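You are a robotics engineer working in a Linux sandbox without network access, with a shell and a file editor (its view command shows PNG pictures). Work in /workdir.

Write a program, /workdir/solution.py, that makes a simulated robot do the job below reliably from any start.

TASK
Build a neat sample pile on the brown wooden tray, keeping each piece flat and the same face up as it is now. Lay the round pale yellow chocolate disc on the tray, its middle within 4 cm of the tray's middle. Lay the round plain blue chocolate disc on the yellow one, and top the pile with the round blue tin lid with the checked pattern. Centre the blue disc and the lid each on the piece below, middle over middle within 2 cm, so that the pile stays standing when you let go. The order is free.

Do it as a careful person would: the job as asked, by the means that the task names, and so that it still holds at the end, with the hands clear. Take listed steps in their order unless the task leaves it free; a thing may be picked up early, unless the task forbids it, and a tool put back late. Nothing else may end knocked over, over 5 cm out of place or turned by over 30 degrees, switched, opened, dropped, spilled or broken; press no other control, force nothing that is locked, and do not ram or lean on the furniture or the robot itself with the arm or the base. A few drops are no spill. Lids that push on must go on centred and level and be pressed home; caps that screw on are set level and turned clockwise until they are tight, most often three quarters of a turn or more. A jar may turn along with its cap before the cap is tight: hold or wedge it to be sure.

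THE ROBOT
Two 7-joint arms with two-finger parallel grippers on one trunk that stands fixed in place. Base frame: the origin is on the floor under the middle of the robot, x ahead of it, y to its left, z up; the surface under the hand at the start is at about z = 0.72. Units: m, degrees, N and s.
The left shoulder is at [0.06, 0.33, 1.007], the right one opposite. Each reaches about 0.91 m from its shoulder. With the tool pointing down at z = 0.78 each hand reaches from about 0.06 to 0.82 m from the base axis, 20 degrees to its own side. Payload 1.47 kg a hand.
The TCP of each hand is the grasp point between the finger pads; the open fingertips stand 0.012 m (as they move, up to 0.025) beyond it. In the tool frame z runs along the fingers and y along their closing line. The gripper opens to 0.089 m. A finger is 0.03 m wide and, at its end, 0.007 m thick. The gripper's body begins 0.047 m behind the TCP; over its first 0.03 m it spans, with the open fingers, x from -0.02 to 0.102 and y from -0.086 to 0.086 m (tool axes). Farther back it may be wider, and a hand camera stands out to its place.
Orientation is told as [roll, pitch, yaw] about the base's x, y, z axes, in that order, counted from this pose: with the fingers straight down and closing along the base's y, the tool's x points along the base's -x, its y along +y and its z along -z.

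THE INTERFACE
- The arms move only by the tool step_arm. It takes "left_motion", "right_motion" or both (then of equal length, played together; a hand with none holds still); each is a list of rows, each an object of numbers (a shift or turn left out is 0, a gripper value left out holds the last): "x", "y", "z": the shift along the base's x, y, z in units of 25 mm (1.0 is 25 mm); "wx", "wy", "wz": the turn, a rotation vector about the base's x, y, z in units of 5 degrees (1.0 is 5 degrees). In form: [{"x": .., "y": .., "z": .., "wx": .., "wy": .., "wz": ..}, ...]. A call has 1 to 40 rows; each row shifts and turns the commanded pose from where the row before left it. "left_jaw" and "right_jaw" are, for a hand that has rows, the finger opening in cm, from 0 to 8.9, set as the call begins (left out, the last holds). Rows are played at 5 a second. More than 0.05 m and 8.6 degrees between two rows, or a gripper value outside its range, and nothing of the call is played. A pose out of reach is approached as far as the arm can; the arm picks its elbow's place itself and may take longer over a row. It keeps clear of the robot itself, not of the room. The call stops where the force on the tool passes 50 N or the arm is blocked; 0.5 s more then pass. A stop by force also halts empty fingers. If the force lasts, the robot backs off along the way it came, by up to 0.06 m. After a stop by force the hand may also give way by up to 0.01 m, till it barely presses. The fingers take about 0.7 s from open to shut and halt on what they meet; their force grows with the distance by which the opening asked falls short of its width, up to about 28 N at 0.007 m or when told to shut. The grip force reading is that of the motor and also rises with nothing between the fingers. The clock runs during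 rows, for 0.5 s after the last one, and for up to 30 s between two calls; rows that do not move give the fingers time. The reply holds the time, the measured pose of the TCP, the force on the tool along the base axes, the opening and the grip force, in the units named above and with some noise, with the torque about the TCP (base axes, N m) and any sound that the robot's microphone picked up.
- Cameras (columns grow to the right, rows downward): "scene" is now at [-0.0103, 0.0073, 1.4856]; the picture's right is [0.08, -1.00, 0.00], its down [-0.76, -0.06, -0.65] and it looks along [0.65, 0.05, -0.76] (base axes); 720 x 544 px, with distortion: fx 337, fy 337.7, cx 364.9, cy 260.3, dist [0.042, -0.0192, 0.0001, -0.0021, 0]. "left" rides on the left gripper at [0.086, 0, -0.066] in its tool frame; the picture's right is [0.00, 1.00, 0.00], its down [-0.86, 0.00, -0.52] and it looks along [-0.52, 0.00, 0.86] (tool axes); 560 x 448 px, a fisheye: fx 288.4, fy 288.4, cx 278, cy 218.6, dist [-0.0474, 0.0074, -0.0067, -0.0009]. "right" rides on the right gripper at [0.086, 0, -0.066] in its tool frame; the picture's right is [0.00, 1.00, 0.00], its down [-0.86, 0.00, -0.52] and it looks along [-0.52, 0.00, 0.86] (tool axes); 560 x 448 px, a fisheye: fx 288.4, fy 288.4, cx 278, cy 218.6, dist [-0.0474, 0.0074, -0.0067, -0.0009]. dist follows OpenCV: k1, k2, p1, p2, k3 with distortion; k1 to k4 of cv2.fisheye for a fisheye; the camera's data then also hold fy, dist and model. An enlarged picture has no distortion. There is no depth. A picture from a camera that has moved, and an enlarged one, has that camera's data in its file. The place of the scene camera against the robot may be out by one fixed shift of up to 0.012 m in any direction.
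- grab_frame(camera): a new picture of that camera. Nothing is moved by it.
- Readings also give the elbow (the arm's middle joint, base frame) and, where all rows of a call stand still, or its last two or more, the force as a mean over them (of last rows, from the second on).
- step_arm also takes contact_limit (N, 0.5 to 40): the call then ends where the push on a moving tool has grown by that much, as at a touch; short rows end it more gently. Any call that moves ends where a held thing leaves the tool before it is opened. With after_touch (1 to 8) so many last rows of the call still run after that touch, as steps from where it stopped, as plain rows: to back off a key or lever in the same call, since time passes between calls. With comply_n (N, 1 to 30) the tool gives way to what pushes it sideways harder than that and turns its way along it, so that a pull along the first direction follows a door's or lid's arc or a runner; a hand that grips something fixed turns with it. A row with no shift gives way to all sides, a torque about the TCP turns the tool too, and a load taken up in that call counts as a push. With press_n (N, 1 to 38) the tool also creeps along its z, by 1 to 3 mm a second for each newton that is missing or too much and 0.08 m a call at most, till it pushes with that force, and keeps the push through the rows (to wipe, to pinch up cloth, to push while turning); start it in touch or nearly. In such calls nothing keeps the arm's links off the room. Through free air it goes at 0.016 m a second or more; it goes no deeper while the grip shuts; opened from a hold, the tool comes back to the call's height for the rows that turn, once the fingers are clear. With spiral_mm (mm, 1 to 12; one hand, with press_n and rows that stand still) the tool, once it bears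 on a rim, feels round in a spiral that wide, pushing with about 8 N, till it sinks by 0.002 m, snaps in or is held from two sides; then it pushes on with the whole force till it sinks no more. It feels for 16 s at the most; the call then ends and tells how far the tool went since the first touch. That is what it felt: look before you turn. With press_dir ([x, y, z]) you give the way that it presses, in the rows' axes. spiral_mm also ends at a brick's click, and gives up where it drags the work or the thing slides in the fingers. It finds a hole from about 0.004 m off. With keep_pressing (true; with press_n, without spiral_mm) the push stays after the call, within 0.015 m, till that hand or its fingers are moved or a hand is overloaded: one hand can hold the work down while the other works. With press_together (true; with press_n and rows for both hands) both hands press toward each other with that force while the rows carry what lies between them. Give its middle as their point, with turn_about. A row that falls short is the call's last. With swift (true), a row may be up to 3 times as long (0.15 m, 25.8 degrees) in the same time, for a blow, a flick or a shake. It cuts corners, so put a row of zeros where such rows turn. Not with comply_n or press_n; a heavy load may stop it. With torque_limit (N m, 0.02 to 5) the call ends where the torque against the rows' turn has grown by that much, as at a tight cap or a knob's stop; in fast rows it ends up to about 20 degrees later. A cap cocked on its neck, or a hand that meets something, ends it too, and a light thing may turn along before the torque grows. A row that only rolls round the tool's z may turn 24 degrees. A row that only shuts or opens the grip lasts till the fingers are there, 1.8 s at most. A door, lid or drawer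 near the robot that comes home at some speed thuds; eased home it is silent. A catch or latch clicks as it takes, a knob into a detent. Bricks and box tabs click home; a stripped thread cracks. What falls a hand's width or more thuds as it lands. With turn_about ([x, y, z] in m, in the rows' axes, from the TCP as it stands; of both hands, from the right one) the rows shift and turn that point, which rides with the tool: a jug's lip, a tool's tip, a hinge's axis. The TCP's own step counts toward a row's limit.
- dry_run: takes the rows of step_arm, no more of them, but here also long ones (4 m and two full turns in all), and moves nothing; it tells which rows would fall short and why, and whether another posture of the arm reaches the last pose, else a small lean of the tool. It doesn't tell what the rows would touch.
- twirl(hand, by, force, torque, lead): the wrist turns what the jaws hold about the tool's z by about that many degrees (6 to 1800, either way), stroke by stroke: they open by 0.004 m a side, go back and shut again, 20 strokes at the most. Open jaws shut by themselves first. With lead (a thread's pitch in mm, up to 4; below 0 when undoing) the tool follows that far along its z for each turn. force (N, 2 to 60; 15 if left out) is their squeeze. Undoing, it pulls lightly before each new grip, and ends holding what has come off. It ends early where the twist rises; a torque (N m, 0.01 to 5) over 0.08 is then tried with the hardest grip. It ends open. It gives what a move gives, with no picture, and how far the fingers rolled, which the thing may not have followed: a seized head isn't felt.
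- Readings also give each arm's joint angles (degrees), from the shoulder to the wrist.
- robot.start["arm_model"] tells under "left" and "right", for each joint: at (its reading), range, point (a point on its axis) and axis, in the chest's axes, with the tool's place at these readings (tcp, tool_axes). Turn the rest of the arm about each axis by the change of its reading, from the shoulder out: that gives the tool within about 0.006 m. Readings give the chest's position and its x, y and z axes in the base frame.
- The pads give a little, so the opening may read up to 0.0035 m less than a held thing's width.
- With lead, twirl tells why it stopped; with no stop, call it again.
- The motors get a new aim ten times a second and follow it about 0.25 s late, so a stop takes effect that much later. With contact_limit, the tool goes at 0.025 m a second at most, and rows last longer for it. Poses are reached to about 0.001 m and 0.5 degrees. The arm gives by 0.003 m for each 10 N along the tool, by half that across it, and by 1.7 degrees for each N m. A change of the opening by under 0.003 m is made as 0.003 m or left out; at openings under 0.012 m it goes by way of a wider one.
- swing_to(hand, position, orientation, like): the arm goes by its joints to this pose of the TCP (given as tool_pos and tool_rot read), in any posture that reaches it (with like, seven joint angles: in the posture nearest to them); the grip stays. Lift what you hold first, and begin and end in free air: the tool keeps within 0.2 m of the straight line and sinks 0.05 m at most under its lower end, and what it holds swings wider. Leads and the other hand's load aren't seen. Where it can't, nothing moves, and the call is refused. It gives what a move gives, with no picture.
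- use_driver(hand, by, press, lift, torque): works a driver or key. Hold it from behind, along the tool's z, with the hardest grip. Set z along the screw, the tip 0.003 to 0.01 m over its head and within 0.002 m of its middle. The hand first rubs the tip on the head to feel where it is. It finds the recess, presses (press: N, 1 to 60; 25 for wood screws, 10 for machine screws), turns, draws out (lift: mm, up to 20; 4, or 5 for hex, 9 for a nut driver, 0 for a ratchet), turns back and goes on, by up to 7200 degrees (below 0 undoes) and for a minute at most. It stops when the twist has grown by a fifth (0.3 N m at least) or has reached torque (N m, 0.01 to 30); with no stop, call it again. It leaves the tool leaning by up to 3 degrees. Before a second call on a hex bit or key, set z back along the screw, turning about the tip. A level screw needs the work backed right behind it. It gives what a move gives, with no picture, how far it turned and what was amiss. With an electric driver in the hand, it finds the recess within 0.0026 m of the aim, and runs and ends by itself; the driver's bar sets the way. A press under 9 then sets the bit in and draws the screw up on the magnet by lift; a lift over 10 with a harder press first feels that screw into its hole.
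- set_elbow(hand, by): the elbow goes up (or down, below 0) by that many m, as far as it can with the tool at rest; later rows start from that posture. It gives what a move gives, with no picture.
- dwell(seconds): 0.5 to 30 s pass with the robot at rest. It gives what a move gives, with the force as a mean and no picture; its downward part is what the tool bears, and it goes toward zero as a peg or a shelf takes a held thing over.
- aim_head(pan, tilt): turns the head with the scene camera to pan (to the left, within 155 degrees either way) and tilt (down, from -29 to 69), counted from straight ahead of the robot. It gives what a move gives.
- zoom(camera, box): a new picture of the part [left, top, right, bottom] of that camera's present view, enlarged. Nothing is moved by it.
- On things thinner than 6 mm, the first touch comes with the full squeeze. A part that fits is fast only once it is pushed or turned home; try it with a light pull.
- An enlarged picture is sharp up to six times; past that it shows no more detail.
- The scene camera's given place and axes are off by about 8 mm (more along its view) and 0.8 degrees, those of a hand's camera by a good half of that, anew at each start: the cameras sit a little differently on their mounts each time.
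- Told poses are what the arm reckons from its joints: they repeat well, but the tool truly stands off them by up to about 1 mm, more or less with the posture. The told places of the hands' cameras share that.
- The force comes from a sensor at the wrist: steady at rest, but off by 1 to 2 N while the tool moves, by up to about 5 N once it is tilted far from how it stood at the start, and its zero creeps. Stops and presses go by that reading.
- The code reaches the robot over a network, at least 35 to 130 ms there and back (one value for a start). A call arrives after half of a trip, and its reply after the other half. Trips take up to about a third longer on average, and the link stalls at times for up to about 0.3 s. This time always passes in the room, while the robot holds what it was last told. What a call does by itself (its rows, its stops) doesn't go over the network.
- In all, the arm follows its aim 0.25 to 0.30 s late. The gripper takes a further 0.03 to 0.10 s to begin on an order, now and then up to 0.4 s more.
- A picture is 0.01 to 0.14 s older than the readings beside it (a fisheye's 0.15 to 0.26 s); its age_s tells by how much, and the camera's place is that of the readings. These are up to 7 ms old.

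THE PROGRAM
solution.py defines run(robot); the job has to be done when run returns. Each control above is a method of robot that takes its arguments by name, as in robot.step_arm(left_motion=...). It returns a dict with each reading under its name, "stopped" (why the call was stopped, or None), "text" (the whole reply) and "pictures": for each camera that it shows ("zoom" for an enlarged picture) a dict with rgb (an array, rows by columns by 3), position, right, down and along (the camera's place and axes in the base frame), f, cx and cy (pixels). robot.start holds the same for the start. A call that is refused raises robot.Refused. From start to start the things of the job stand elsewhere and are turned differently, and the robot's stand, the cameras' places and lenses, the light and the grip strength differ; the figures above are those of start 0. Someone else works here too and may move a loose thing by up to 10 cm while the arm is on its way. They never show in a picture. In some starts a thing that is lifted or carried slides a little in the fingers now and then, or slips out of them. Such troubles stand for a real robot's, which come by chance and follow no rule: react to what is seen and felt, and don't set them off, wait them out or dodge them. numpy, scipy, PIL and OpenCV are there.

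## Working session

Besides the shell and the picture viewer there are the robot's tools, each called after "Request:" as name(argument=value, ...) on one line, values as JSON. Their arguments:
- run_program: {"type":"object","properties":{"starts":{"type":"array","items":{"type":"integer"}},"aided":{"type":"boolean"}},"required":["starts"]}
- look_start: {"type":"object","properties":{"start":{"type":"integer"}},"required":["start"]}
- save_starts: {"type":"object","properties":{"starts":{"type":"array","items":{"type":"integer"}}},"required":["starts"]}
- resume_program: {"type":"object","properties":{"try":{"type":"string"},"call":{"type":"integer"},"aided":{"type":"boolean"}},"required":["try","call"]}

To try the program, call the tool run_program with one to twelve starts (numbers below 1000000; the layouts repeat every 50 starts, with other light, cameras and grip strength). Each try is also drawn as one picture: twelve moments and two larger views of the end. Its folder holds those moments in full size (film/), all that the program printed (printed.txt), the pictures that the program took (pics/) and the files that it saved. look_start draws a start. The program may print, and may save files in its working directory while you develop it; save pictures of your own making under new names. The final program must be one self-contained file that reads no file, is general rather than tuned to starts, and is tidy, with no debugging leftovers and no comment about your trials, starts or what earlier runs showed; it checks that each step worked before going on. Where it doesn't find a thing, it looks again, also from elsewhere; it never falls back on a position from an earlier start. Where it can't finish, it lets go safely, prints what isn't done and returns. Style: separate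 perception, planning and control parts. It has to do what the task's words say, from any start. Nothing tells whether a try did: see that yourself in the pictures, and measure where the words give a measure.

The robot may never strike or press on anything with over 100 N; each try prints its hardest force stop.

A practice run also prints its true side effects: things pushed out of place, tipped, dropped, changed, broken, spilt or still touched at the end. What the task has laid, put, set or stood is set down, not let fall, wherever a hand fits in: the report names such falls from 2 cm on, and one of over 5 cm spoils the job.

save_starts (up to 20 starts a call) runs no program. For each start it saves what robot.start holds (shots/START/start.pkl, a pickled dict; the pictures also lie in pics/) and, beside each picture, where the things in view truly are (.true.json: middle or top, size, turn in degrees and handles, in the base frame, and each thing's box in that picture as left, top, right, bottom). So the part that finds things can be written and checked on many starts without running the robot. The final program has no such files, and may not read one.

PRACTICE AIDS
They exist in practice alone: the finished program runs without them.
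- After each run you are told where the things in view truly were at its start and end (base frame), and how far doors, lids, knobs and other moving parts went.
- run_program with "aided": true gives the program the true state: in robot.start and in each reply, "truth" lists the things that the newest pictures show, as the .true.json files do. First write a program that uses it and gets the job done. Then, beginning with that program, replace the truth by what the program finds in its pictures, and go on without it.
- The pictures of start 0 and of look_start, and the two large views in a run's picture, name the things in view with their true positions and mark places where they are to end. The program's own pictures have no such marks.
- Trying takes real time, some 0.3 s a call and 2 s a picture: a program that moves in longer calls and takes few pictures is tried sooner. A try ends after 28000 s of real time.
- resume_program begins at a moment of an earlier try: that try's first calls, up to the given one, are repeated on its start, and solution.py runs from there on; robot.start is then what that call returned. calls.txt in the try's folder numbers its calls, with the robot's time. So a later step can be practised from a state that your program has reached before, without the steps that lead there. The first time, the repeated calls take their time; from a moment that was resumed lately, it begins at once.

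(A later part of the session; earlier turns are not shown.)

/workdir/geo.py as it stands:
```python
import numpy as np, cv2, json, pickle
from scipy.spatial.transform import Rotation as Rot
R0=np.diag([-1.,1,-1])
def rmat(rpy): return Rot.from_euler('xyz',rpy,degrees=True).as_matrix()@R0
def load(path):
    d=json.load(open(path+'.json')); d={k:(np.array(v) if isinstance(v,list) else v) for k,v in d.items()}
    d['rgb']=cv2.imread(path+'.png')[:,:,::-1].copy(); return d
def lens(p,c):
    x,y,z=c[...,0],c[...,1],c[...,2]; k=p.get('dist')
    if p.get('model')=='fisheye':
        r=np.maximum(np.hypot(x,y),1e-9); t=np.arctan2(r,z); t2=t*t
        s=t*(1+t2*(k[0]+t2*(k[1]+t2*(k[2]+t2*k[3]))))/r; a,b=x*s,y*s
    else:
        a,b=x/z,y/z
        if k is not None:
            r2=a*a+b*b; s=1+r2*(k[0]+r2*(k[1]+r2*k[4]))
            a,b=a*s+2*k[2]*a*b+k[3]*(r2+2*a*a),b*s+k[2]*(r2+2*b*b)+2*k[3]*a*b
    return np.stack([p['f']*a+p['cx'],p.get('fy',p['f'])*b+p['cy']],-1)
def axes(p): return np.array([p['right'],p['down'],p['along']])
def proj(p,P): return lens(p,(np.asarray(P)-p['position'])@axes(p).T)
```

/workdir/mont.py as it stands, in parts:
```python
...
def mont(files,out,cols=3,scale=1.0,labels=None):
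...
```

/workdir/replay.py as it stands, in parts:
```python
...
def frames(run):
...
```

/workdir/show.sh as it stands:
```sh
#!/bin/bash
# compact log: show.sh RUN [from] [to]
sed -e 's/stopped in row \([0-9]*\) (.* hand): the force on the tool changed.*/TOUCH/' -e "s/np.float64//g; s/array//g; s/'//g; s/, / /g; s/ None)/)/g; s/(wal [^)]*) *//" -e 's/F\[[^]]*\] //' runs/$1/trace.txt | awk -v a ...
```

```bash
cd /workdir && ./show.sh 008_start10 270 470 200 | head -260
```

```text
270 t615.0 r [_drop release set_jaw] [0.7303 -0.2007 0.7704] [-0.3 5.1 -169.3] op 0.0887 0.1 j[0 52 15 74 -15 50 8] 
setback: FORCED DROP tin lid pile 0.05
271 t618.7 r [recover let_go] [0.7305 -0.2007 0.8202] [-0.2 5.1 -169.3] op 0.0887 0.1 j[0 48 16 73 -14 55 7] 
272 t625.2 r [park travel] [0.3171 -0.698 1.0497] [-0.1 9.8 125.1] op 0.0887 0.0 j[-41 -14 -12 120 -3 63 2] 
274 PIC scene (cho [0.777 -0.193 0.745] 0) (tin [0.73 -0.201 0.75] 10)
    find_tray [ 0.77  -0.194] 101.0 d0.003
    find_top blue disc [ 0.7464 -0.2159  0.73  ]
276 PIC scene (cho [0.777 -0.193 0.745] 0) (tin [0.73 -0.201 0.75] 10)
278 PIC scene (cho [0.777 -0.193 0.745] 0) (tin [0.73 -0.201 0.75] 10)
    find_top tin lid [ 0.7914 -0.2039  0.73  ]
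279 t636.4 r [inspect_tray travel] [0.5022 -0.2455 1.0501] [0.1 9.9 -169.5] op 0.0887 0.0 j[-11 -14 19 120 5 63 -4] 
280 t639.5 r [inspect_tray travel] [0.7195 -0.2035 0.8984] [0.1 30.1 -169.1] op 0.0887 0.1 j[-3 27 15 105 -17 18 12] 
281 PIC right (cho [0.777 -0.193 0.745] 0) (tin [0.73 -0.201 0.75] 10)
    find_tray [ 0.774 -0.192] 100.0 d0.002
    find_top tin lid [ 0.7274 -0.2002  0.7394]
    resting_place ASKEW tin lid L1 rise 0.0044 up -170
    plan_move tin lid right lean 0 turn 0 -> [ 0.56 -0.24] L0
282 t643.4 r [look_at travel] [0.695 -0.2069 0.8604] [-0.3 0.1 -169.1] op 0.0887 0.1 j[0 41 16 76 -12 63 6] 
283 PIC right (cho [0.777 -0.193 0.745] 0) (tin [0.73 -0.201 0.75] 10)
    find_top tin lid [ 0.7269 -0.2022  0.7538]
    resting_place ASKEW tin lid L1 rise 0.0078 up 12
    plan_move tin lid right lean 0 turn 0 -> [ 0.56 -0.24] L0
284 t646.2 r [look_at travel] [0.6839 -0.21 0.8305] [0.2 0.1 -169.1] op 0.0887 0.1 j[-1 41 16 82 -12 58 7] 
285 PIC right (cho [0.777 -0.193 0.745] 0) (tin [0.73 -0.201 0.75] 10)
    find_top tin lid [ 0.7266 -0.2026  0.7527]
    resting_place ASKEW tin lid L1 rise 0.0077 up 12
286 t650.0 r [take straddle] [0.6959 -0.2084 0.7632] [0.2 0.0 -169.1] op 0.0887 0.1 j[0 50 16 79 -16 53 8] 
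287 t654.1 r [take straddle feel_down] [0.6963 -0.2083 0.7491] [-0.2 -0.2 -169.1] op 0.0887 0.0 j[0 51 16 78 -15 52 8] TOUCH
288 t658.0 r [take straddle] [0.7267 -0.203 0.7517] [0.2 0.0 -169.1] op 0.0887 0.1 j[1 58 15 66 -15 57 7] 
289 PIC right (cho [0.777 -0.193 0.745] 0) (tin [0.73 -0.202 0.75] 10)
290 t660.2 r [take release set_jaw] [0.7268 -0.2031 0.7517] [0.2 0.0 -169.1] op 0.0887 0.1 j[1 58 15 66 -15 57 7] 
291 t662.1 r [take] [0.7273 -0.2028 0.781] [0.2 0.0 -169.1] op 0.0887 0.0 j[1 55 15 65 -15 60 7] 
    plan_move tin lid right lean 0 turn 20 -> [ 0.56 -0.24] L0
292 t664.8 r [look_at travel] [0.6937 -0.2093 0.8633] [-0.2 0.0 -169.1] op 0.0887 0.0 j[-1 41 17 76 -12 63 6] 
293 PIC right (cho [0.777 -0.193 0.745] 0) (tin [0.73 -0.202 0.75] 10)
    find_top tin lid [ 0.7268 -0.2031  0.7509]
    resting_place ASKEW tin lid L1 rise 0.0077 up 13
    plan_move tin lid right lean 0 turn 20 -> [ 0.56 -0.24] L0
294 t667.9 r [look_at travel] [0.6893 -0.2253 0.8304] [-0.2 0.0 -149.2] op 0.0887 0.1 j[-5 42 20 81 -15 59 -12] 
295 PIC right (cho [0.777 -0.193 0.745] 0) (tin [0.73 -0.202 0.75] 10)
    find_top tin lid [ 0.7267 -0.203   0.7533]
    resting_place ASKEW tin lid L1 rise 0.0077 up 13
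296 t671.7 r [take straddle] [0.7001 -0.2182 0.7638] [0.3 -0.1 -149.3] op 0.0887 0.1 j[-2 50 18 78 -17 53 -11] 
297 t675.9 r [take straddle feel_down] [0.7 -0.2183 0.7488] [-0.2 0.5 -149.3] op 0.0887 0.0 j[-3 52 18 78 -17 51 -11] TOUCH
298 t679.8 r [take straddle] [0.7261 -0.2035 0.7507] [0.2 -0.4 -149.3] op 0.0887 0.0 j[0 58 17 65 -17 58 -11] 
299 PIC right (cho [0.777 -0.193 0.745] 0) (tin [0.73 -0.202 0.75] 10)
300 t682.0 r [take release set_jaw] [0.7262 -0.2035 0.7508] [0.2 -0.3 -149.3] op 0.0887 0.0 j[0 58 17 65 -17 58 -11] 
301 t683.9 r [take] [0.7265 -0.2033 0.781] [0.2 -0.3 -149.3] op 0.0887 0.1 j[0 55 17 65 -17 61 -11] 
    plan_move tin lid right lean 0 turn 0 -> [ 0.56 -0.24] L0
302 t686.6 r [look_at travel] [0.6935 -0.2093 0.8628] [0.1 -0.2 -169.2] op 0.0887 0.0 j[0 41 15 76 -11 63 6] 
303 PIC right (cho [0.777 -0.193 0.745] 0) (tin [0.73 -0.202 0.75] 10)
    find_top tin lid [ 0.7269 -0.2029  0.7541]
    resting_place ASKEW tin lid L1 rise 0.0078 up 13
    plan_move tin lid right lean 0 turn 0 -> [ 0.56 -0.24] L0
304 t689.4 r [look_at travel] [0.6845 -0.2116 0.8305] [0.0 0.3 -169.1] op 0.0887 0.0 j[0 41 15 82 -12 57 6] 
305 PIC right (cho [0.777 -0.193 0.745] 0) (tin [0.73 -0.202 0.75] 10)
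    find_top tin lid [ 0.7269 -0.2033  0.753 ]
    resting_place ASKEW tin lid L1 rise 0.0078 up 13
306 t693.1 r [take straddle] [0.6966 -0.2088 0.7636] [0.0 0.1 -169.1] op 0.0887 0.1 j[0 49 13 79 -13 52 7] 
307 t697.3 r [take straddle feel_down] [0.6966 -0.209 0.7493] [-0.1 -0.1 -169.4] op 0.0887 0.0 j[1 51 13 79 -13 51 7] TOUCH
308 t701.2 r [take straddle] [0.7274 -0.2037 0.7512] [-0.1 -0.1 -169.4] op 0.0887 0.0 j[2 58 13 66 -13 57 6] 
309 PIC right (cho [0.777 -0.193 0.745] 0) (tin [0.73 -0.202 0.75] 10)
310 t703.3 r [take release set_jaw] [0.7274 -0.2037 0.7513] [-0.1 -0.1 -169.4] op 0.0887 0.1 j[2 58 13 66 -13 57 6] 
311 t705.2 r [take] [0.7279 -0.2033 0.7807] [-0.1 0.0 -169.4] op 0.0887 0.0 j[2 55 13 65 -12 60 6] 
    plan_move tin lid right lean 0 turn -20 -> [ 0.56 -0.24] L0
312 t708.0 r [look_at travel] [0.6936 -0.209 0.8635] [0.0 -0.3 -168.9] op 0.0887 0.0 j[0 41 14 76 -10 64 5] 
313 PIC right (cho [0.777 -0.193 0.745] 0) (tin [0.73 -0.202 0.75] 10)
    find_top tin lid [ 0.7273 -0.2032  0.7538]
    resting_place ASKEW tin lid L1 rise 0.0078 up 13
    plan_move tin lid right lean 0 turn -20 -> [ 0.56 -0.24] L0
314 t711.0 r [look_at travel] [0.6841 -0.1965 0.8304] [0.1 -0.1 170.4] op 0.0887 0.1 j[4 41 10 81 -8 58 26] 
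315 PIC right (cho [0.777 -0.193 0.745] 0) (tin [0.73 -0.202 0.75] 10)
    find_top tin lid [ 0.7265 -0.2001  0.743 ]
    resting_place ASKEW tin lid L1 rise 0.0044 up -170
316 t714.8 r [take straddle] [0.6963 -0.1952 0.7603] [-0.2 0.4 171.0] op 0.0887 0.0 j[5 49 9 79 -9 51 26] 
317 t718.2 r [take straddle feel_down] [0.6961 -0.1949 0.7488] [0.2 0.0 170.9] op 0.0887 0.0 j[5 51 9 78 -9 51 26] TOUCH
318 t722.1 r [take straddle] [0.726 -0.2003 0.7509] [0.1 0.0 171.0] op 0.0887 0.0 j[5 57 8 66 -9 56 24] 
319 PIC right (cho [0.777 -0.193 0.745] 0) (tin [0.73 -0.202 0.75] 10)
320 t724.2 r [take release set_jaw] [0.726 -0.2003 0.7509] [0.1 0.0 170.9] op 0.0887 0.1 j[5 57 8 66 -9 56 24] 
321 t726.1 r [take] [0.7268 -0.201 0.7812] [0.1 0.0 170.9] op 0.0887 0.1 j[5 54 9 66 -8 59 24] 
    plan_move tin lid right lean 0 turn -40 -> [ 0.56 -0.24] L0
322 t728.8 r [look_at travel] [0.6931 -0.2058 0.86] [-0.1 0.1 -169.0] op 0.0887 0.0 j[1 41 13 77 -10 62 5] 
323 PIC right (cho [0.777 -0.193 0.745] 0) (tin [0.73 -0.202 0.75] 10)
    find_top tin lid [ 0.7252 -0.2019  0.746 ]
    resting_place ASKEW tin lid L1 rise 0.0076 up 11
    plan_move tin lid right lean 0 turn 40 -> [ 0.56 -0.24] L0
324 t732.4 r [look_at travel] [0.6978 -0.2358 0.8299] [-0.1 0.0 -129.5] op 0.0887 0.1 j[-5 44 19 78 -15 60 -33] 
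325 PIC right (cho [0.774 -0.192 0.734] 0) (cho [0.777 -0.193 0.745] 0) (tin [0.73 -0.202 0.75] 10)
    find_top tin lid [ 0.7813 -0.1957  0.7247]
    plan_move blue disc right lean 5 turn 0 -> [ 0.7739 -0.1923] L2
326 t735.9 r [look_at travel] [0.7037 -0.2228 0.8437] [0.0 4.8 -170.1] op 0.0887 0.0 j[0 39 12 83 -9 53 5] 
327 PIC right (cho [0.777 -0.193 0.745] 0) (tin [0.73 -0.202 0.75] 10)
328 t739.0 r [look_at travel] [0.7203 -0.2202 0.9309] [0.1 4.9 -170.6] op 0.0887 0.0 j[1 38 12 69 -8 67 4] 
329 PIC right (cho [0.777 -0.193 0.745] 0) (tin [0.73 -0.202 0.75] 10)
setback: the blue disc is not where it was seen
330 t745.6 r [park travel] [0.318 -0.6988 1.0502] [0.0 9.9 124.8] op 0.0887 0.0 j[-37 -14 -15 120 -4 63 3] 
332 PIC scene (cho [0.777 -0.193 0.745] 0) (tin [0.73 -0.202 0.75] 10)
    find_tray [ 0.77  -0.194] 101.0 d0.003
    find_top blue disc [ 0.7465 -0.2168  0.7301]
334 PIC scene (cho [0.777 -0.193 0.745] 0) (tin [0.73 -0.202 0.75] 10)
336 PIC scene (cho [0.777 -0.193 0.745] 0) (tin [0.73 -0.202 0.75] 10)
    find_top tin lid [ 0.7913 -0.2044  0.73  ]
337 t757.2 r [inspect_tray travel] [0.5019 -0.2451 1.0499] [0.1 10.3 -169.5] op 0.0887 0.1 j[-4 -14 14 120 4 63 -2] 
338 t760.2 r [inspect_tray travel] [0.7201 -0.2039 0.8985] [0.1 29.8 -168.9] op 0.0887 0.0 j[0 26 10 105 -12 18 8] 
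339 PIC right (cho [0.777 -0.193 0.745] 0) (tin [0.73 -0.202 0.75] 10)
    find_tray [ 0.774 -0.192] 100.0 d0.002
    find_top tin lid [ 0.7272 -0.2009  0.7365]
    resting_place ASKEW tin lid L1 rise 0.0044 up -170
    plan_move tin lid right lean 0 turn -40 -> [ 0.56 -0.24] L0
340 t764.1 r [look_at travel] [0.6948 -0.2077 0.86] [-0.1 0.3 -168.9] op 0.0887 0.0 j[2 40 11 77 -8 62 4] 
341 PIC right (cho [0.777 -0.193 0.745] 0) (tin [0.73 -0.202 0.75] 10)
    find_top tin lid [ 0.7272 -0.2029  0.7538]
    resting_place ASKEW tin lid L1 rise 0.0078 up 13
    plan_move tin lid right lean 0 turn 40 -> [ 0.56 -0.24] L0
342 t767.8 r [look_at travel] [0.6997 -0.2358 0.8298] [0.0 0.0 -129.2] op 0.0887 0.0 j[-5 44 20 78 -16 60 -33] 
343 PIC right (cho [0.774 -0.192 0.734] 0) (cho [0.777 -0.193 0.745] 0) (tin [0.73 -0.202 0.75] 10)
    find_top tin lid [ 0.7264 -0.2027  0.7535]
    resting_place ASKEW tin lid L1 rise 0.0077 up 12
344 t771.5 r [take straddle] [0.7062 -0.227 0.7643] [0.0 0.0 -129.3] op 0.0887 0.0 j[-3 51 18 76 -17 54 -32] 
345 t776.1 r [take straddle feel_down] [0.7062 -0.2266 0.744] [0.0 0.0 -129.3] op 0.0887 0.1 j[-3 53 17 76 -18 52 -32] 
346 t780.4 r [take straddle] [0.7268 -0.2028 0.7528] [0.0 0.0 -129.3] op 0.0887 0.2 j[0 58 17 66 -17 58 -31] 
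347 PIC right (cho [0.78 -0.185 0.745] 0) (tin [0.728 -0.199 0.749] 10)
348 t782.5 r [take release set_jaw] [0.7268 -0.2029 0.7528] [0.0 0.0 -129.3] op 0.0887 0.0 j[0 58 17 66 -17 58 -31] 
349 t784.4 r [take] [0.7269 -0.2028 0.7828] [0.0 0.0 -129.3] op 0.0887 0.0 j[0 55 18 65 -17 61 -31] 
    plan_move tin lid right lean 0 turn 20 -> [ 0.56 -0.24] L0
350 t787.5 r [look_at travel] [0.6932 -0.2092 0.8632] [-0.2 -0.1 -168.9] op 0.0887 0.1 j[2 40 12 76 -8 63 4] 
351 PIC right (cho [0.774 -0.192 0.734] 0) (cho [0.78 -0.185 0.745] 0) (tin [0.729 -0.199 0.749] 10)
    find_top tin lid [ 0.7257 -0.2006  0.7539]
    resting_place ASKEW tin lid L1 rise 0.0077 up 10
    plan_move tin lid right lean 0 turn -40 -> [ 0.56 -0.24] L0
352 t791.3 r [look_at travel] [0.688 -0.1797 0.8293] [0.1 -0.1 151.0] op 0.0887 0.0 j[10 42 4 78 -3 59 44] 
353 PIC right (cho [0.774 -0.192 0.734] 0) (cho [0.78 -0.185 0.745] 0) (tin [0.729 -0.199 0.749] 10)
    find_top tin lid [ 0.7258 -0.2011  0.75  ]
    resting_place ASKEW tin lid L1 rise 0.0077 up 10
354 t795.0 r [take straddle] [0.6988 -0.1867 0.7633] [0.1 -0.1 151.0] op 0.0887 0.1 j[9 50 4 76 -4 53 43] 
355 t799.5 r [take straddle feel_down] [0.6982 -0.1862 0.7447] [-0.2 0.2 151.0] op 0.0887 0.0 j[9 51 4 77 -4 50 43] 
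356 t803.8 r [take straddle] [0.7264 -0.2012 0.7524] [0.1 -0.1 151.0] op 0.0887 0.1 j[8 57 3 66 -3 56 41] 
357 PIC right (cho [0.774 -0.192 0.734] 0) (cho [0.79 -0.192 0.745] 0) (tin [0.731 -0.205 0.749] 10)
358 t805.8 r [take release set_jaw] [0.7264 -0.2012 0.7524] [0.1 -0.1 151.0] op 0.0887 0.0 j[8 57 3 66 -3 56 41] 
359 t807.7 r [take] [0.7259 -0.2013 0.7825] [0.1 -0.1 151.0] op 0.0887 0.1 j[8 54 3 66 -3 59 41] 
    plan_move tin lid right lean 0 turn -20 -> [ 0.56 -0.24] L0
360 t810.8 r [look_at travel] [0.6934 -0.208 0.8636] [0.2 0.4 -169.1] op 0.0887 0.1 j[2 40 11 77 -8 62 4] 
361 PIC right (cho [0.774 -0.192 0.734] 0) (cho [0.79 -0.192 0.745] 0) (tin [0.731 -0.205 0.749] 10)
    find_top tin lid [ 0.7279 -0.2065  0.7539]
    resting_place ASKEW tin lid L1 rise 0.0078 up 17
    plan_move tin lid right lean 0 turn 20 -> [ 0.56 -0.24] L0
362 t813.9 r [look_at travel] [0.6908 -0.228 0.8294] [-0.1 -0.2 -149.7] op 0.0887 0.0 j[-3 42 16 80 -13 59 -13] 
363 PIC right (cho [0.774 -0.192 0.734] 0) (cho [0.79 -0.192 0.745] 0) (tin [0.731 -0.205 0.749] 10)
    find_top tin lid [ 0.7278 -0.2065  0.7533]
    resting_place ASKEW tin lid L1 rise 0.0078 up 17
364 t817.6 r [take straddle] [0.7008 -0.2218 0.7639] [-0.1 -0.2 -149.7] op 0.0887 0.1 j[-1 50 15 78 -14 53 -12] 
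365 t821.8 r [take straddle feel_down] [0.7009 -0.222 0.749] [-0.2 0.0 -149.5] op 0.0887 0.0 j[-1 51 15 78 -14 51 -13] TOUCH
366 t825.7 r [take straddle] [0.7279 -0.2072 0.7511] [-0.1 0.0 -149.5] op 0.0887 0.0 j[1 58 14 66 -14 57 -13] 
367 PIC right (cho [0.774 -0.192 0.734] 0) (cho [0.79 -0.192 0.745] 0) (tin [0.73 -0.205 0.749] 10)
368 t827.8 r [take release set_jaw] [0.7279 -0.2072 0.7511] [-0.1 0.0 -149.5] op 0.0887 0.1 j[1 58 14 66 -14 57 -13] 
369 t829.7 r [take] [0.7274 -0.2066 0.7809] [-0.1 0.0 -149.5] op 0.0887 0.1 j[1 55 14 66 -14 60 -13] 
    plan_move tin lid right lean 0 turn -20 -> [ 0.56 -0.24] L0
370 t832.4 r [look_at travel] [0.6947 -0.2129 0.8639] [0.5 0.3 -169.1] op 0.0887 0.1 j[1 40 12 77 -9 63 4] 
371 PIC right (cho [0.774 -0.192 0.734] 0) (cho [0.79 -0.192 0.745] 0) (tin [0.73 -0.205 0.749] 10)
    find_top tin lid [ 0.7277 -0.2063  0.7535]
    resting_place ASKEW tin lid L1 rise 0.0078 up 17
    plan_move tin lid right lean 0 turn -20 -> [ 0.56 -0.24] L0
372 t835.6 r [look_at travel] [0.6858 -0.1993 0.8294] [-0.3 -0.3 170.1] op 0.0887 0.0 j[5 41 8 80 -6 58 25] 
373 PIC right (cho [0.774 -0.192 0.734] 0) (cho [0.79 -0.192 0.745] 0) (tin [0.73 -0.205 0.749] 10)
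    find_top tin lid [ 0.7278 -0.2071  0.7523]
    resting_place ASKEW tin lid L1 rise 0.0077 up 18
374 t839.4 r [take straddle] [0.6968 -0.2026 0.7638] [0.2 -0.1 170.7] op 0.0887 0.0 j[5 49 7 78 -7 52 24] 
375 t843.5 r [take straddle feel_down] [0.6971 -0.2021 0.7489] [0.0 0.3 170.7] op 0.0887 0.0 j[6 50 7 79 -7 50 24] TOUCH
376 t847.5 r [take straddle] [0.7282 -0.2078 0.7511] [0.2 -0.1 170.2] op 0.0887 0.0 j[6 57 7 65 -7 57 23] 
377 PIC right (cho [0.774 -0.192 0.734] 0) (cho [0.79 -0.192 0.745] 0) (tin [0.731 -0.208 0.749] 10)
378 t849.7 r [take release set_jaw] [0.7281 -0.2078 0.7511] [0.2 -0.1 170.2] op 0.0887 0.0 j[6 57 7 65 -7 57 23] 
379 t851.6 r [take] [0.7278 -0.2077 0.7813] [0.2 -0.1 170.2] op 0.0887 0.1 j[6 54 7 65 -6 60 23] 
    plan_move tin lid right lean 0 turn 0 -> [ 0.56 -0.24] L0
380 t854.2 r [look_at travel] [0.6947 -0.2131 0.8628] [-0.1 0.1 -169.4] op 0.0887 0.0 j[2 40 11 76 -8 63 4] 
381 PIC right (cho [0.774 -0.192 0.734] 0) (cho [0.79 -0.192 0.745] 0) (tin [0.731 -0.208 0.749] 10)
    find_top tin lid [ 0.7287 -0.2095  0.7542]
    resting_place ASKEW tin lid L1 rise 0.0077 up 21
    plan_move tin lid right lean 0 turn 60 -> [ 0.56 -0.24] L0
382 t858.5 r [look_at travel] [0.7144 -0.2504 0.8302] [0.0 0.0 -109.9] op 0.0887 0.0 j[-6 47 21 72 -17 62 -54] 
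383 PIC right (cho [0.774 -0.192 0.734] 0) (cho [0.79 -0.192 0.745] 0) (tin [0.731 -0.208 0.749] 10)
    find_top tin lid [ 0.7275 -0.2086  0.7533]
    resting_place ASKEW tin lid L1 rise 0.0076 up 19
384 t862.2 r [take straddle] [0.7162 -0.237 0.7641] [0.0 0.0 -109.9] op 0.0887 0.1 j[-4 53 19 73 -18 56 -52] 
385 t866.8 r [take straddle feel_down] [0.7165 -0.2372 0.744] [0.0 0.0 -109.4] op 0.0887 0.1 j[-4 55 19 72 -19 54 -52] 
386 t871.1 r [take straddle] [0.7279 -0.2086 0.7519] [0.0 0.0 -110.0] op 0.0887 0.1 j[-1 58 18 65 -18 58 -50] 
387 PIC right (cho [0.775 -0.191 0.734] 0) (cho [0.794 -0.178 0.745] 0) (tin [0.729 -0.203 0.749] 9)
388 t873.3 r [take release set_jaw] [0.728 -0.2087 0.752] [0.0 0.0 -109.9] op 0.0887 0.1 j[-1 58 18 65 -18 58 -50] 
389 t875.2 r [take] [0.7279 -0.2084 0.7818] [0.0 0.0 -109.9] op 0.0887 0.0 j[-1 56 19 65 -18 61 -51] 
    plan_move tin lid right lean 0 turn 0 -> [ 0.56 -0.24] L0
390 t878.9 r [look_at travel] [0.6939 -0.2146 0.8632] [0.0 -0.1 -169.6] op 0.0887 0.1 j[3 40 9 76 -7 63 3] 
391 PIC right (cho [0.775 -0.191 0.734] 0) (cho [0.794 -0.178 0.745] 0) (tin [0.729 -0.203 0.749] 9)
    find_top tin lid [ 0.7272 -0.2047  0.753 ]
    resting_place ASKEW tin lid L1 rise 0.0077 up 15
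    plan_move tin lid right lean 0 turn 0 -> [ 0.56 -0.24] L0
392 t881.6 r [look_at travel] [0.6845 -0.2122 0.8298] [0.0 -0.2 -169.5] op 0.0887 0.1 j[2 41 11 82 -9 58 5] 
393 PIC right (cho [0.775 -0.191 0.734] 0) (cho [0.794 -0.178 0.745] 0) (tin [0.729 -0.203 0.749] 9)
    find_top tin lid [ 0.727  -0.2053  0.7526]
    resting_place ASKEW tin lid L1 rise 0.0077 up 16
394 t885.7 r [take straddle] [0.6968 -0.2114 0.7631] [-0.1 0.3 -169.6] op 0.0887 0.1 j[2 49 10 79 -10 51 5] 
395 t889.7 r [take straddle feel_down] [0.6968 -0.2111 0.749] [-0.1 0.2 -169.1] op 0.0887 0.1 j[3 50 10 79 -10 50 5] TOUCH
396 t893.6 r [take straddle] [0.727 -0.2059 0.7509] [0.0 -0.3 -169.6] op 0.0887 0.1 j[4 57 9 65 -10 57 4] 
397 PIC right (cho [0.775 -0.191 0.734] 0) (cho [0.794 -0.178 0.745] 0) (tin [0.73 -0.205 0.749] 9)
398 t895.7 r [take release set_jaw] [0.727 -0.2059 0.7509] [0.0 -0.3 -169.6] op 0.0887 0.0 j[4 57 9 65 -9 57 4] 
399 t897.6 r [take] [0.7276 -0.2056 0.781] [0.0 -0.3 -169.6] op 0.0887 0.0 j[4 55 10 65 -9 60 4] 
    plan_move tin lid right lean 0 turn -60 -> [ 0.56 -0.24] L0
400 t900.3 r [look_at travel] [0.6936 -0.2115 0.8631] [0.0 0.1 -169.4] op 0.0887 0.0 j[2 40 11 77 -8 62 4] 
401 PIC right (cho [0.775 -0.191 0.734] 0) (cho [0.794 -0.178 0.745] 0) (tin [0.73 -0.205 0.749] 9)
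    find_top tin lid [ 0.7278 -0.2065  0.7537]
    resting_place ASKEW tin lid L1 rise 0.0078 up 17
    plan_move tin lid right lean 0 turn 40 -> [ 0.56 -0.24] L0
402 t904.1 r [look_at travel] [0.7012 -0.2401 0.83] [0.1 0.0 -129.3] op 0.0887 0.0 j[-4 44 17 77 -14 60 -35] 
403 PIC right (cho [0.775 -0.191 0.734] 0) (cho [0.794 -0.178 0.745] 0) (tin [0.73 -0.205 0.749] 9)
    find_top tin lid [ 0.7289 -0.2049  0.7528]
    resting_place ASKEW tin lid L1 rise 0.0080 up 16
404 t907.9 r [take straddle] [0.7086 -0.2289 0.7641] [0.1 0.0 -129.4] op 0.0887 0.0 j[-2 51 15 76 -15 54 -33] 
405 t912.3 r [take straddle feel_down] [0.7086 -0.2285 0.7446] [0.1 0.0 -129.9] op 0.0887 0.1 j[-1 53 15 75 -15 52 -32] 
406 t916.6 r [take straddle] [0.7288 -0.205 0.7528] [0.1 0.0 -129.4] op 0.0887 0.0 j[1 58 15 65 -15 57 -32] 
407 PIC right (cho [0.775 -0.191 0.734] 0) (cho [0.794 -0.178 0.745] 0) (tin [0.73 -0.205 0.749] 9)
408 t918.8 r [take release set_jaw] [0.7288 -0.2051 0.7528] [0.1 0.0 -129.4] op 0.0887 0.1 j[1 58 15 65 -15 57 -32] 
409 t920.6 r [take] [0.7287 -0.2048 0.783] [0.1 0.0 -129.4] op 0.0887 0.2 j[1 55 15 65 -14 60 -33] 
    plan_move tin lid right lean 0 turn -60 -> [ 0.56 -0.24] L0
410 t923.8 r [look_at travel] [0.6958 -0.2108 0.8638] [0.0 0.2 -169.5] op 0.0887 0.0 j[3 40 9 76 -7 63 3] 
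411 PIC right (cho [0.775 -0.191 0.734] 0) (cho [0.794 -0.178 0.745] 0) (tin [0.73 -0.205 0.749] 9)
    find_top tin lid [ 0.7277 -0.2063  0.7538]
    resting_place ASKEW tin lid L1 rise 0.0078 up 17
    plan_move tin lid right lean 0 turn 20 -> [ 0.56 -0.24] L0
412 t926.9 r [look_at travel] [0.6908 -0.2287 0.8291] [0.0 0.1 -149.6] op 0.0887 0.1 j[0 41 12 81 -10 58 -15] 
413 PIC right (cho [0.775 -0.191 0.734] 0) (cho [0.794 -0.178 0.745] 0) (tin [0.73 -0.205 0.749] 9)
    find_top tin lid [ 0.7274 -0.2069  0.7527]
    resting_place ASKEW tin lid L1 rise 0.0077 up 17
414 t930.6 r [take straddle] [0.7007 -0.2227 0.7638] [-0.1 -0.1 -149.6] op 0.0887 0.0 j[1 49 11 78 -11 53 -14] 
415 t934.7 r [take straddle feel_down] [0.7014 -0.223 0.7491] [-0.2 -0.1 -149.1] op 0.0887 0.1 j[1 51 11 78 -11 51 -15] TOUCH
416 t938.5 r [take straddle] [0.7264 -0.2069 0.7506] [-0.1 -0.1 -149.6] op 0.0887 0.0 j[3 57 11 66 -11 57 -14] 
417 PIC right (cho [0.775 -0.191 0.734] 0) (cho [0.794 -0.178 0.745] 0) (tin [0.73 -0.205 0.749] 9)
418 t940.8 r [take release set_jaw] [0.7263 -0.2069 0.7506] [-0.1 -0.1 -149.6] op 0.0887 0.0 j[3 57 11 66 -11 57 -14] 
419 t942.6 r [take] [0.7265 -0.2071 0.7811] [-0.1 -0.1 -149.6] op 0.0887 0.1 j[3 54 11 66 -10 60 -14] 
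    plan_move tin lid right lean 0 turn -60 -> [ 0.56 -0.24] L0
420 t945.3 r [look_at travel] [0.6939 -0.2128 0.8633] [0.2 0.1 -169.3] op 0.0887 0.1 j[4 40 8 77 -6 62 3] 
421 PIC right (cho [0.775 -0.191 0.734] 0) (cho [0.794 -0.178 0.745] 0) (tin [0.73 -0.205 0.749] 9)
    find_top tin lid [ 0.7275 -0.2063  0.7534]
    resting_place ASKEW tin lid L1 rise 0.0077 up 17
    plan_move tin lid right lean 0 turn -60 -> [ 0.56 -0.24] L0
422 t949.8 r [look_at travel] [0.6994 -0.1728 0.8295] [-0.1 0.0 130.2] op 0.0887 0.1 j[15 45 -2 74 1 60 62] 
423 PIC right (cho [0.775 -0.191 0.734] 0) (cho [0.794 -0.178 0.745] 0) (tin [0.73 -0.205 0.749] 9)
    find_top tin lid [ 0.7279 -0.202   0.7446]
    resting_place ASKEW tin lid L1 rise 0.0044 up -170
424 t953.5 r [take straddle] [0.7073 -0.1786 0.7602] [0.0 0.0 130.7] op 0.0887 0.1 j[14 52 -2 72 2 54 61] 
425 t958.0 r [take straddle feel_down] [0.7077 -0.1784 0.7413] [0.0 0.0 130.7] op 0.0887 0.1 j[14 54 -2 72 2 52 61] 
426 t962.3 r [take straddle] [0.7275 -0.2015 0.749] [0.0 0.0 130.2] op 0.0887 0.0 j[12 57 -2 65 2 56 59] 
427 PIC right (cho [0.797 -0.211 0.734] 0) (cho [0.814 -0.195 0.745] 0) (tin [0.738 -0.215 0.748] 8)
428 t964.4 r [take release set_jaw] [0.7275 -0.2015 0.749] [0.0 0.0 130.2] op 0.0887 0.1 j[12 57 -2 65 2 56 59] 
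429 t966.3 r [take] [0.7276 -0.2014 0.7791] [0.0 0.0 130.2] op 0.0887 0.0 j[12 54 -2 65 2 59 59] 
    plan_move tin lid right lean 0 turn -40 -> [ 0.56 -0.24] L0
430 t970.2 r [look_at travel] [0.6944 -0.2087 0.8602] [0.2 0.2 -169.4] op 0.0887 0.1 j[4 40 8 77 -6 62 3] 
431 PIC right (cho [0.797 -0.211 0.734] 0) (cho [0.815 -0.195 0.745] 0) (tin [0.737 -0.214 0.744] 2)
    find_top tin lid [ 0.7374 -0.2143  0.749 ]
    resting_place ASKEW tin lid L1 rise 0.0086 up 31
    plan_move tin lid right lean 0 turn 20 -> [ 0.56 -0.24] L0
432 t973.6 r [look_at travel] [0.7 -0.2353 0.8302] [-0.1 0.0 -150.3] op 0.0887 0.1 j[0 43 11 78 -9 59 -16] 
433 PIC right (cho [0.797 -0.211 0.734] 0) (cho [0.815 -0.195 0.745] 0) (tin [0.737 -0.214 0.744] 2)
```

```bash
cd /workdir && cat replay.py; cat mont.py; ls runs; ls runs/008_start10/pics | sed -n 1,400p | tr '\n' ' ' | cut -c1-1500
```

```text
import glob,pickle,os,numpy as np,cv2
from geo import load
exec(''.join(open(f'/workdir/src/{n}.py').read() for n in('a_head','b_perc','c_plan','d_ctrl')))
np.set_printoptions(suppress=True,precision=4,linewidth=200)
class R: pass
def frames(run):
    d=glob.glob(f'/workdir/runs/{run}')[0]
    log=pickle.load(open(d+'/log.pkl','rb')); pics=sorted(p[:-4] for p in glob.glob(d+'/pics/*.png') if '/000_' not in p)
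    assert len(log)==len(pics),(len(log),len(pics))
    err={}
    for (n,cam,rd,tr),p in zip(log,pics):
        f=R(); f.n,f.cam,f.truth,f.path=n,cam,tr or [],p; f.pic=load(p)
        if cam!='scene':
            r=R(); r.start=rd; h=Hand(r,cam); f.pose,f.opening=h.pose,h.opening
            if err.get(cam) is None and h.opening>0.088: err[cam]=find_mount_error(f.pic,h.pose)
            f.err=err.get(cam)
        def view(f=f):
            if f.cam=='scene': return View(f.pic)
            v=View(f.pic) if f.err is None else View(f.pic,f.err); v.hide_hand(f.pose,f.opening); return v
        f.view=view
        yield f
def frame(run,n): return next(f for f in frames(run) if f.n==n)
def true_tray(f):
    for t in f.truth:
        if t['name'].startswith('wal') and 'top' in t: return Tray(np.array(t['top'][:2]),t['yaw']+90)
import sys,cv2,numpy as np
def mont(files,out,cols=3,scale=1.0,labels=None):
    ims=[cv2.imread(f) if isinstance(f,str) else f for f in files]
    h=max(i.shape[0] for i in ims); w=max(i.shape[1] for i in ims)
    rows=(len(ims)+cols-1)//cols
    M=np.zeros((rows*h,cols*w,3),np.uint8)
    for k,i in enumerate(ims):
        i=i.copy()
        if labels: cv2.putText(i,str(labels[k]),(5,20),0,0.6,(0,0,255),2)
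        M[(k//cols)*h:(k//cols)*h+i.shape[0],(k%cols)*w:(k%cols)*w+i.shape[1]]=i
    if scale!=1: M=cv2.resize(M,None,fx=scale,fy=scale,interpolation=cv2.INTER_AREA)
    cv2.imwrite(out,M)
if __name__=='__main__':
    mont(sys.argv[4:],sys.argv[1],int(sys.argv[2]),float(sys.argv[3]),[f[-24:] for f in sys.argv[4:]])
003_start0
004_start0
005_start1
005_start12
005_start17
005_start6
006_start1
006_start2
006_start3
006_start5
006_start7
006_start9
007_start4
008_start10
008_start4
000_left.json 000_left.png 000_right.json 000_right.png 000_scene.json 000_scene.png 008_scene.json 008_scene.png 012_right.json 012_right.png 016_right.json 016_right.png 020_right.json 020_right.png 023_right.json 023_right.png 030_right.json 030_right.png 041_scene.json 041_scene.png 045_right.json 045_right.png 048_right.json 048_right.png 050_right.json 050_right.png 053_right.json 053_right.png 055_right.json 055_right.png 058_right.json 058_right.png 060_right.json 060_right.png 063_right.json 063_right.png 065_right.json 065_right.png 072_right.json 072_right.png 077_right.json 077_right.png 087_scene.json 087_scene.png 091_right.json 091_right.png 094_right.json 094_right.png 097_right.json 097_right.png 103_right.json 103_right.png 107_right.json 107_right.png 110_right.json 110_right.png 116_right.json 116_right.png 120_right.json 120_right.png 123_right.json 123_right.png 132_right.json 132_right.png 134_right.json 134_right.png 138_right.json 138_right.png 140_right.json 140_right.png 146_right.json 146_right.png 155_scene.json 155_scene.png 158_right.json 158_right.png 160_right.json 160_right.png 163_right.json 163_right.png 168_right.json 168_right.png 173_right.json 173_right.png 182_right.json 182_right.png 185_right.json 185_right.png 189_right.json 189_right.png 191_right.json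 191_right.png 196_right.json 196_right.png 206_scene.json 206_scene.png 209_right.json 209_right.png 211_right.json 211_right.png 213_right.json 213_right.png 219_right.json 219_righ
```

```bash
cd /workdir && cat > tmp/m.py <<'E'
import sys; sys.path.insert(0,'/workdir')
from replay import *
from mont import mont
run=sys.argv[1]; ns=list(map(int,sys.argv[2:]))
fs={f.n:f for f in frames(run) if f.n in ns}
mont([fs[n].path+'.png' for n in ns],'/workdir/tmp/m.png',3,1.0,ns)
E
python3 tmp/m.py 008_start10 281 285 289 325 343 347
```

```text
(no output)
```

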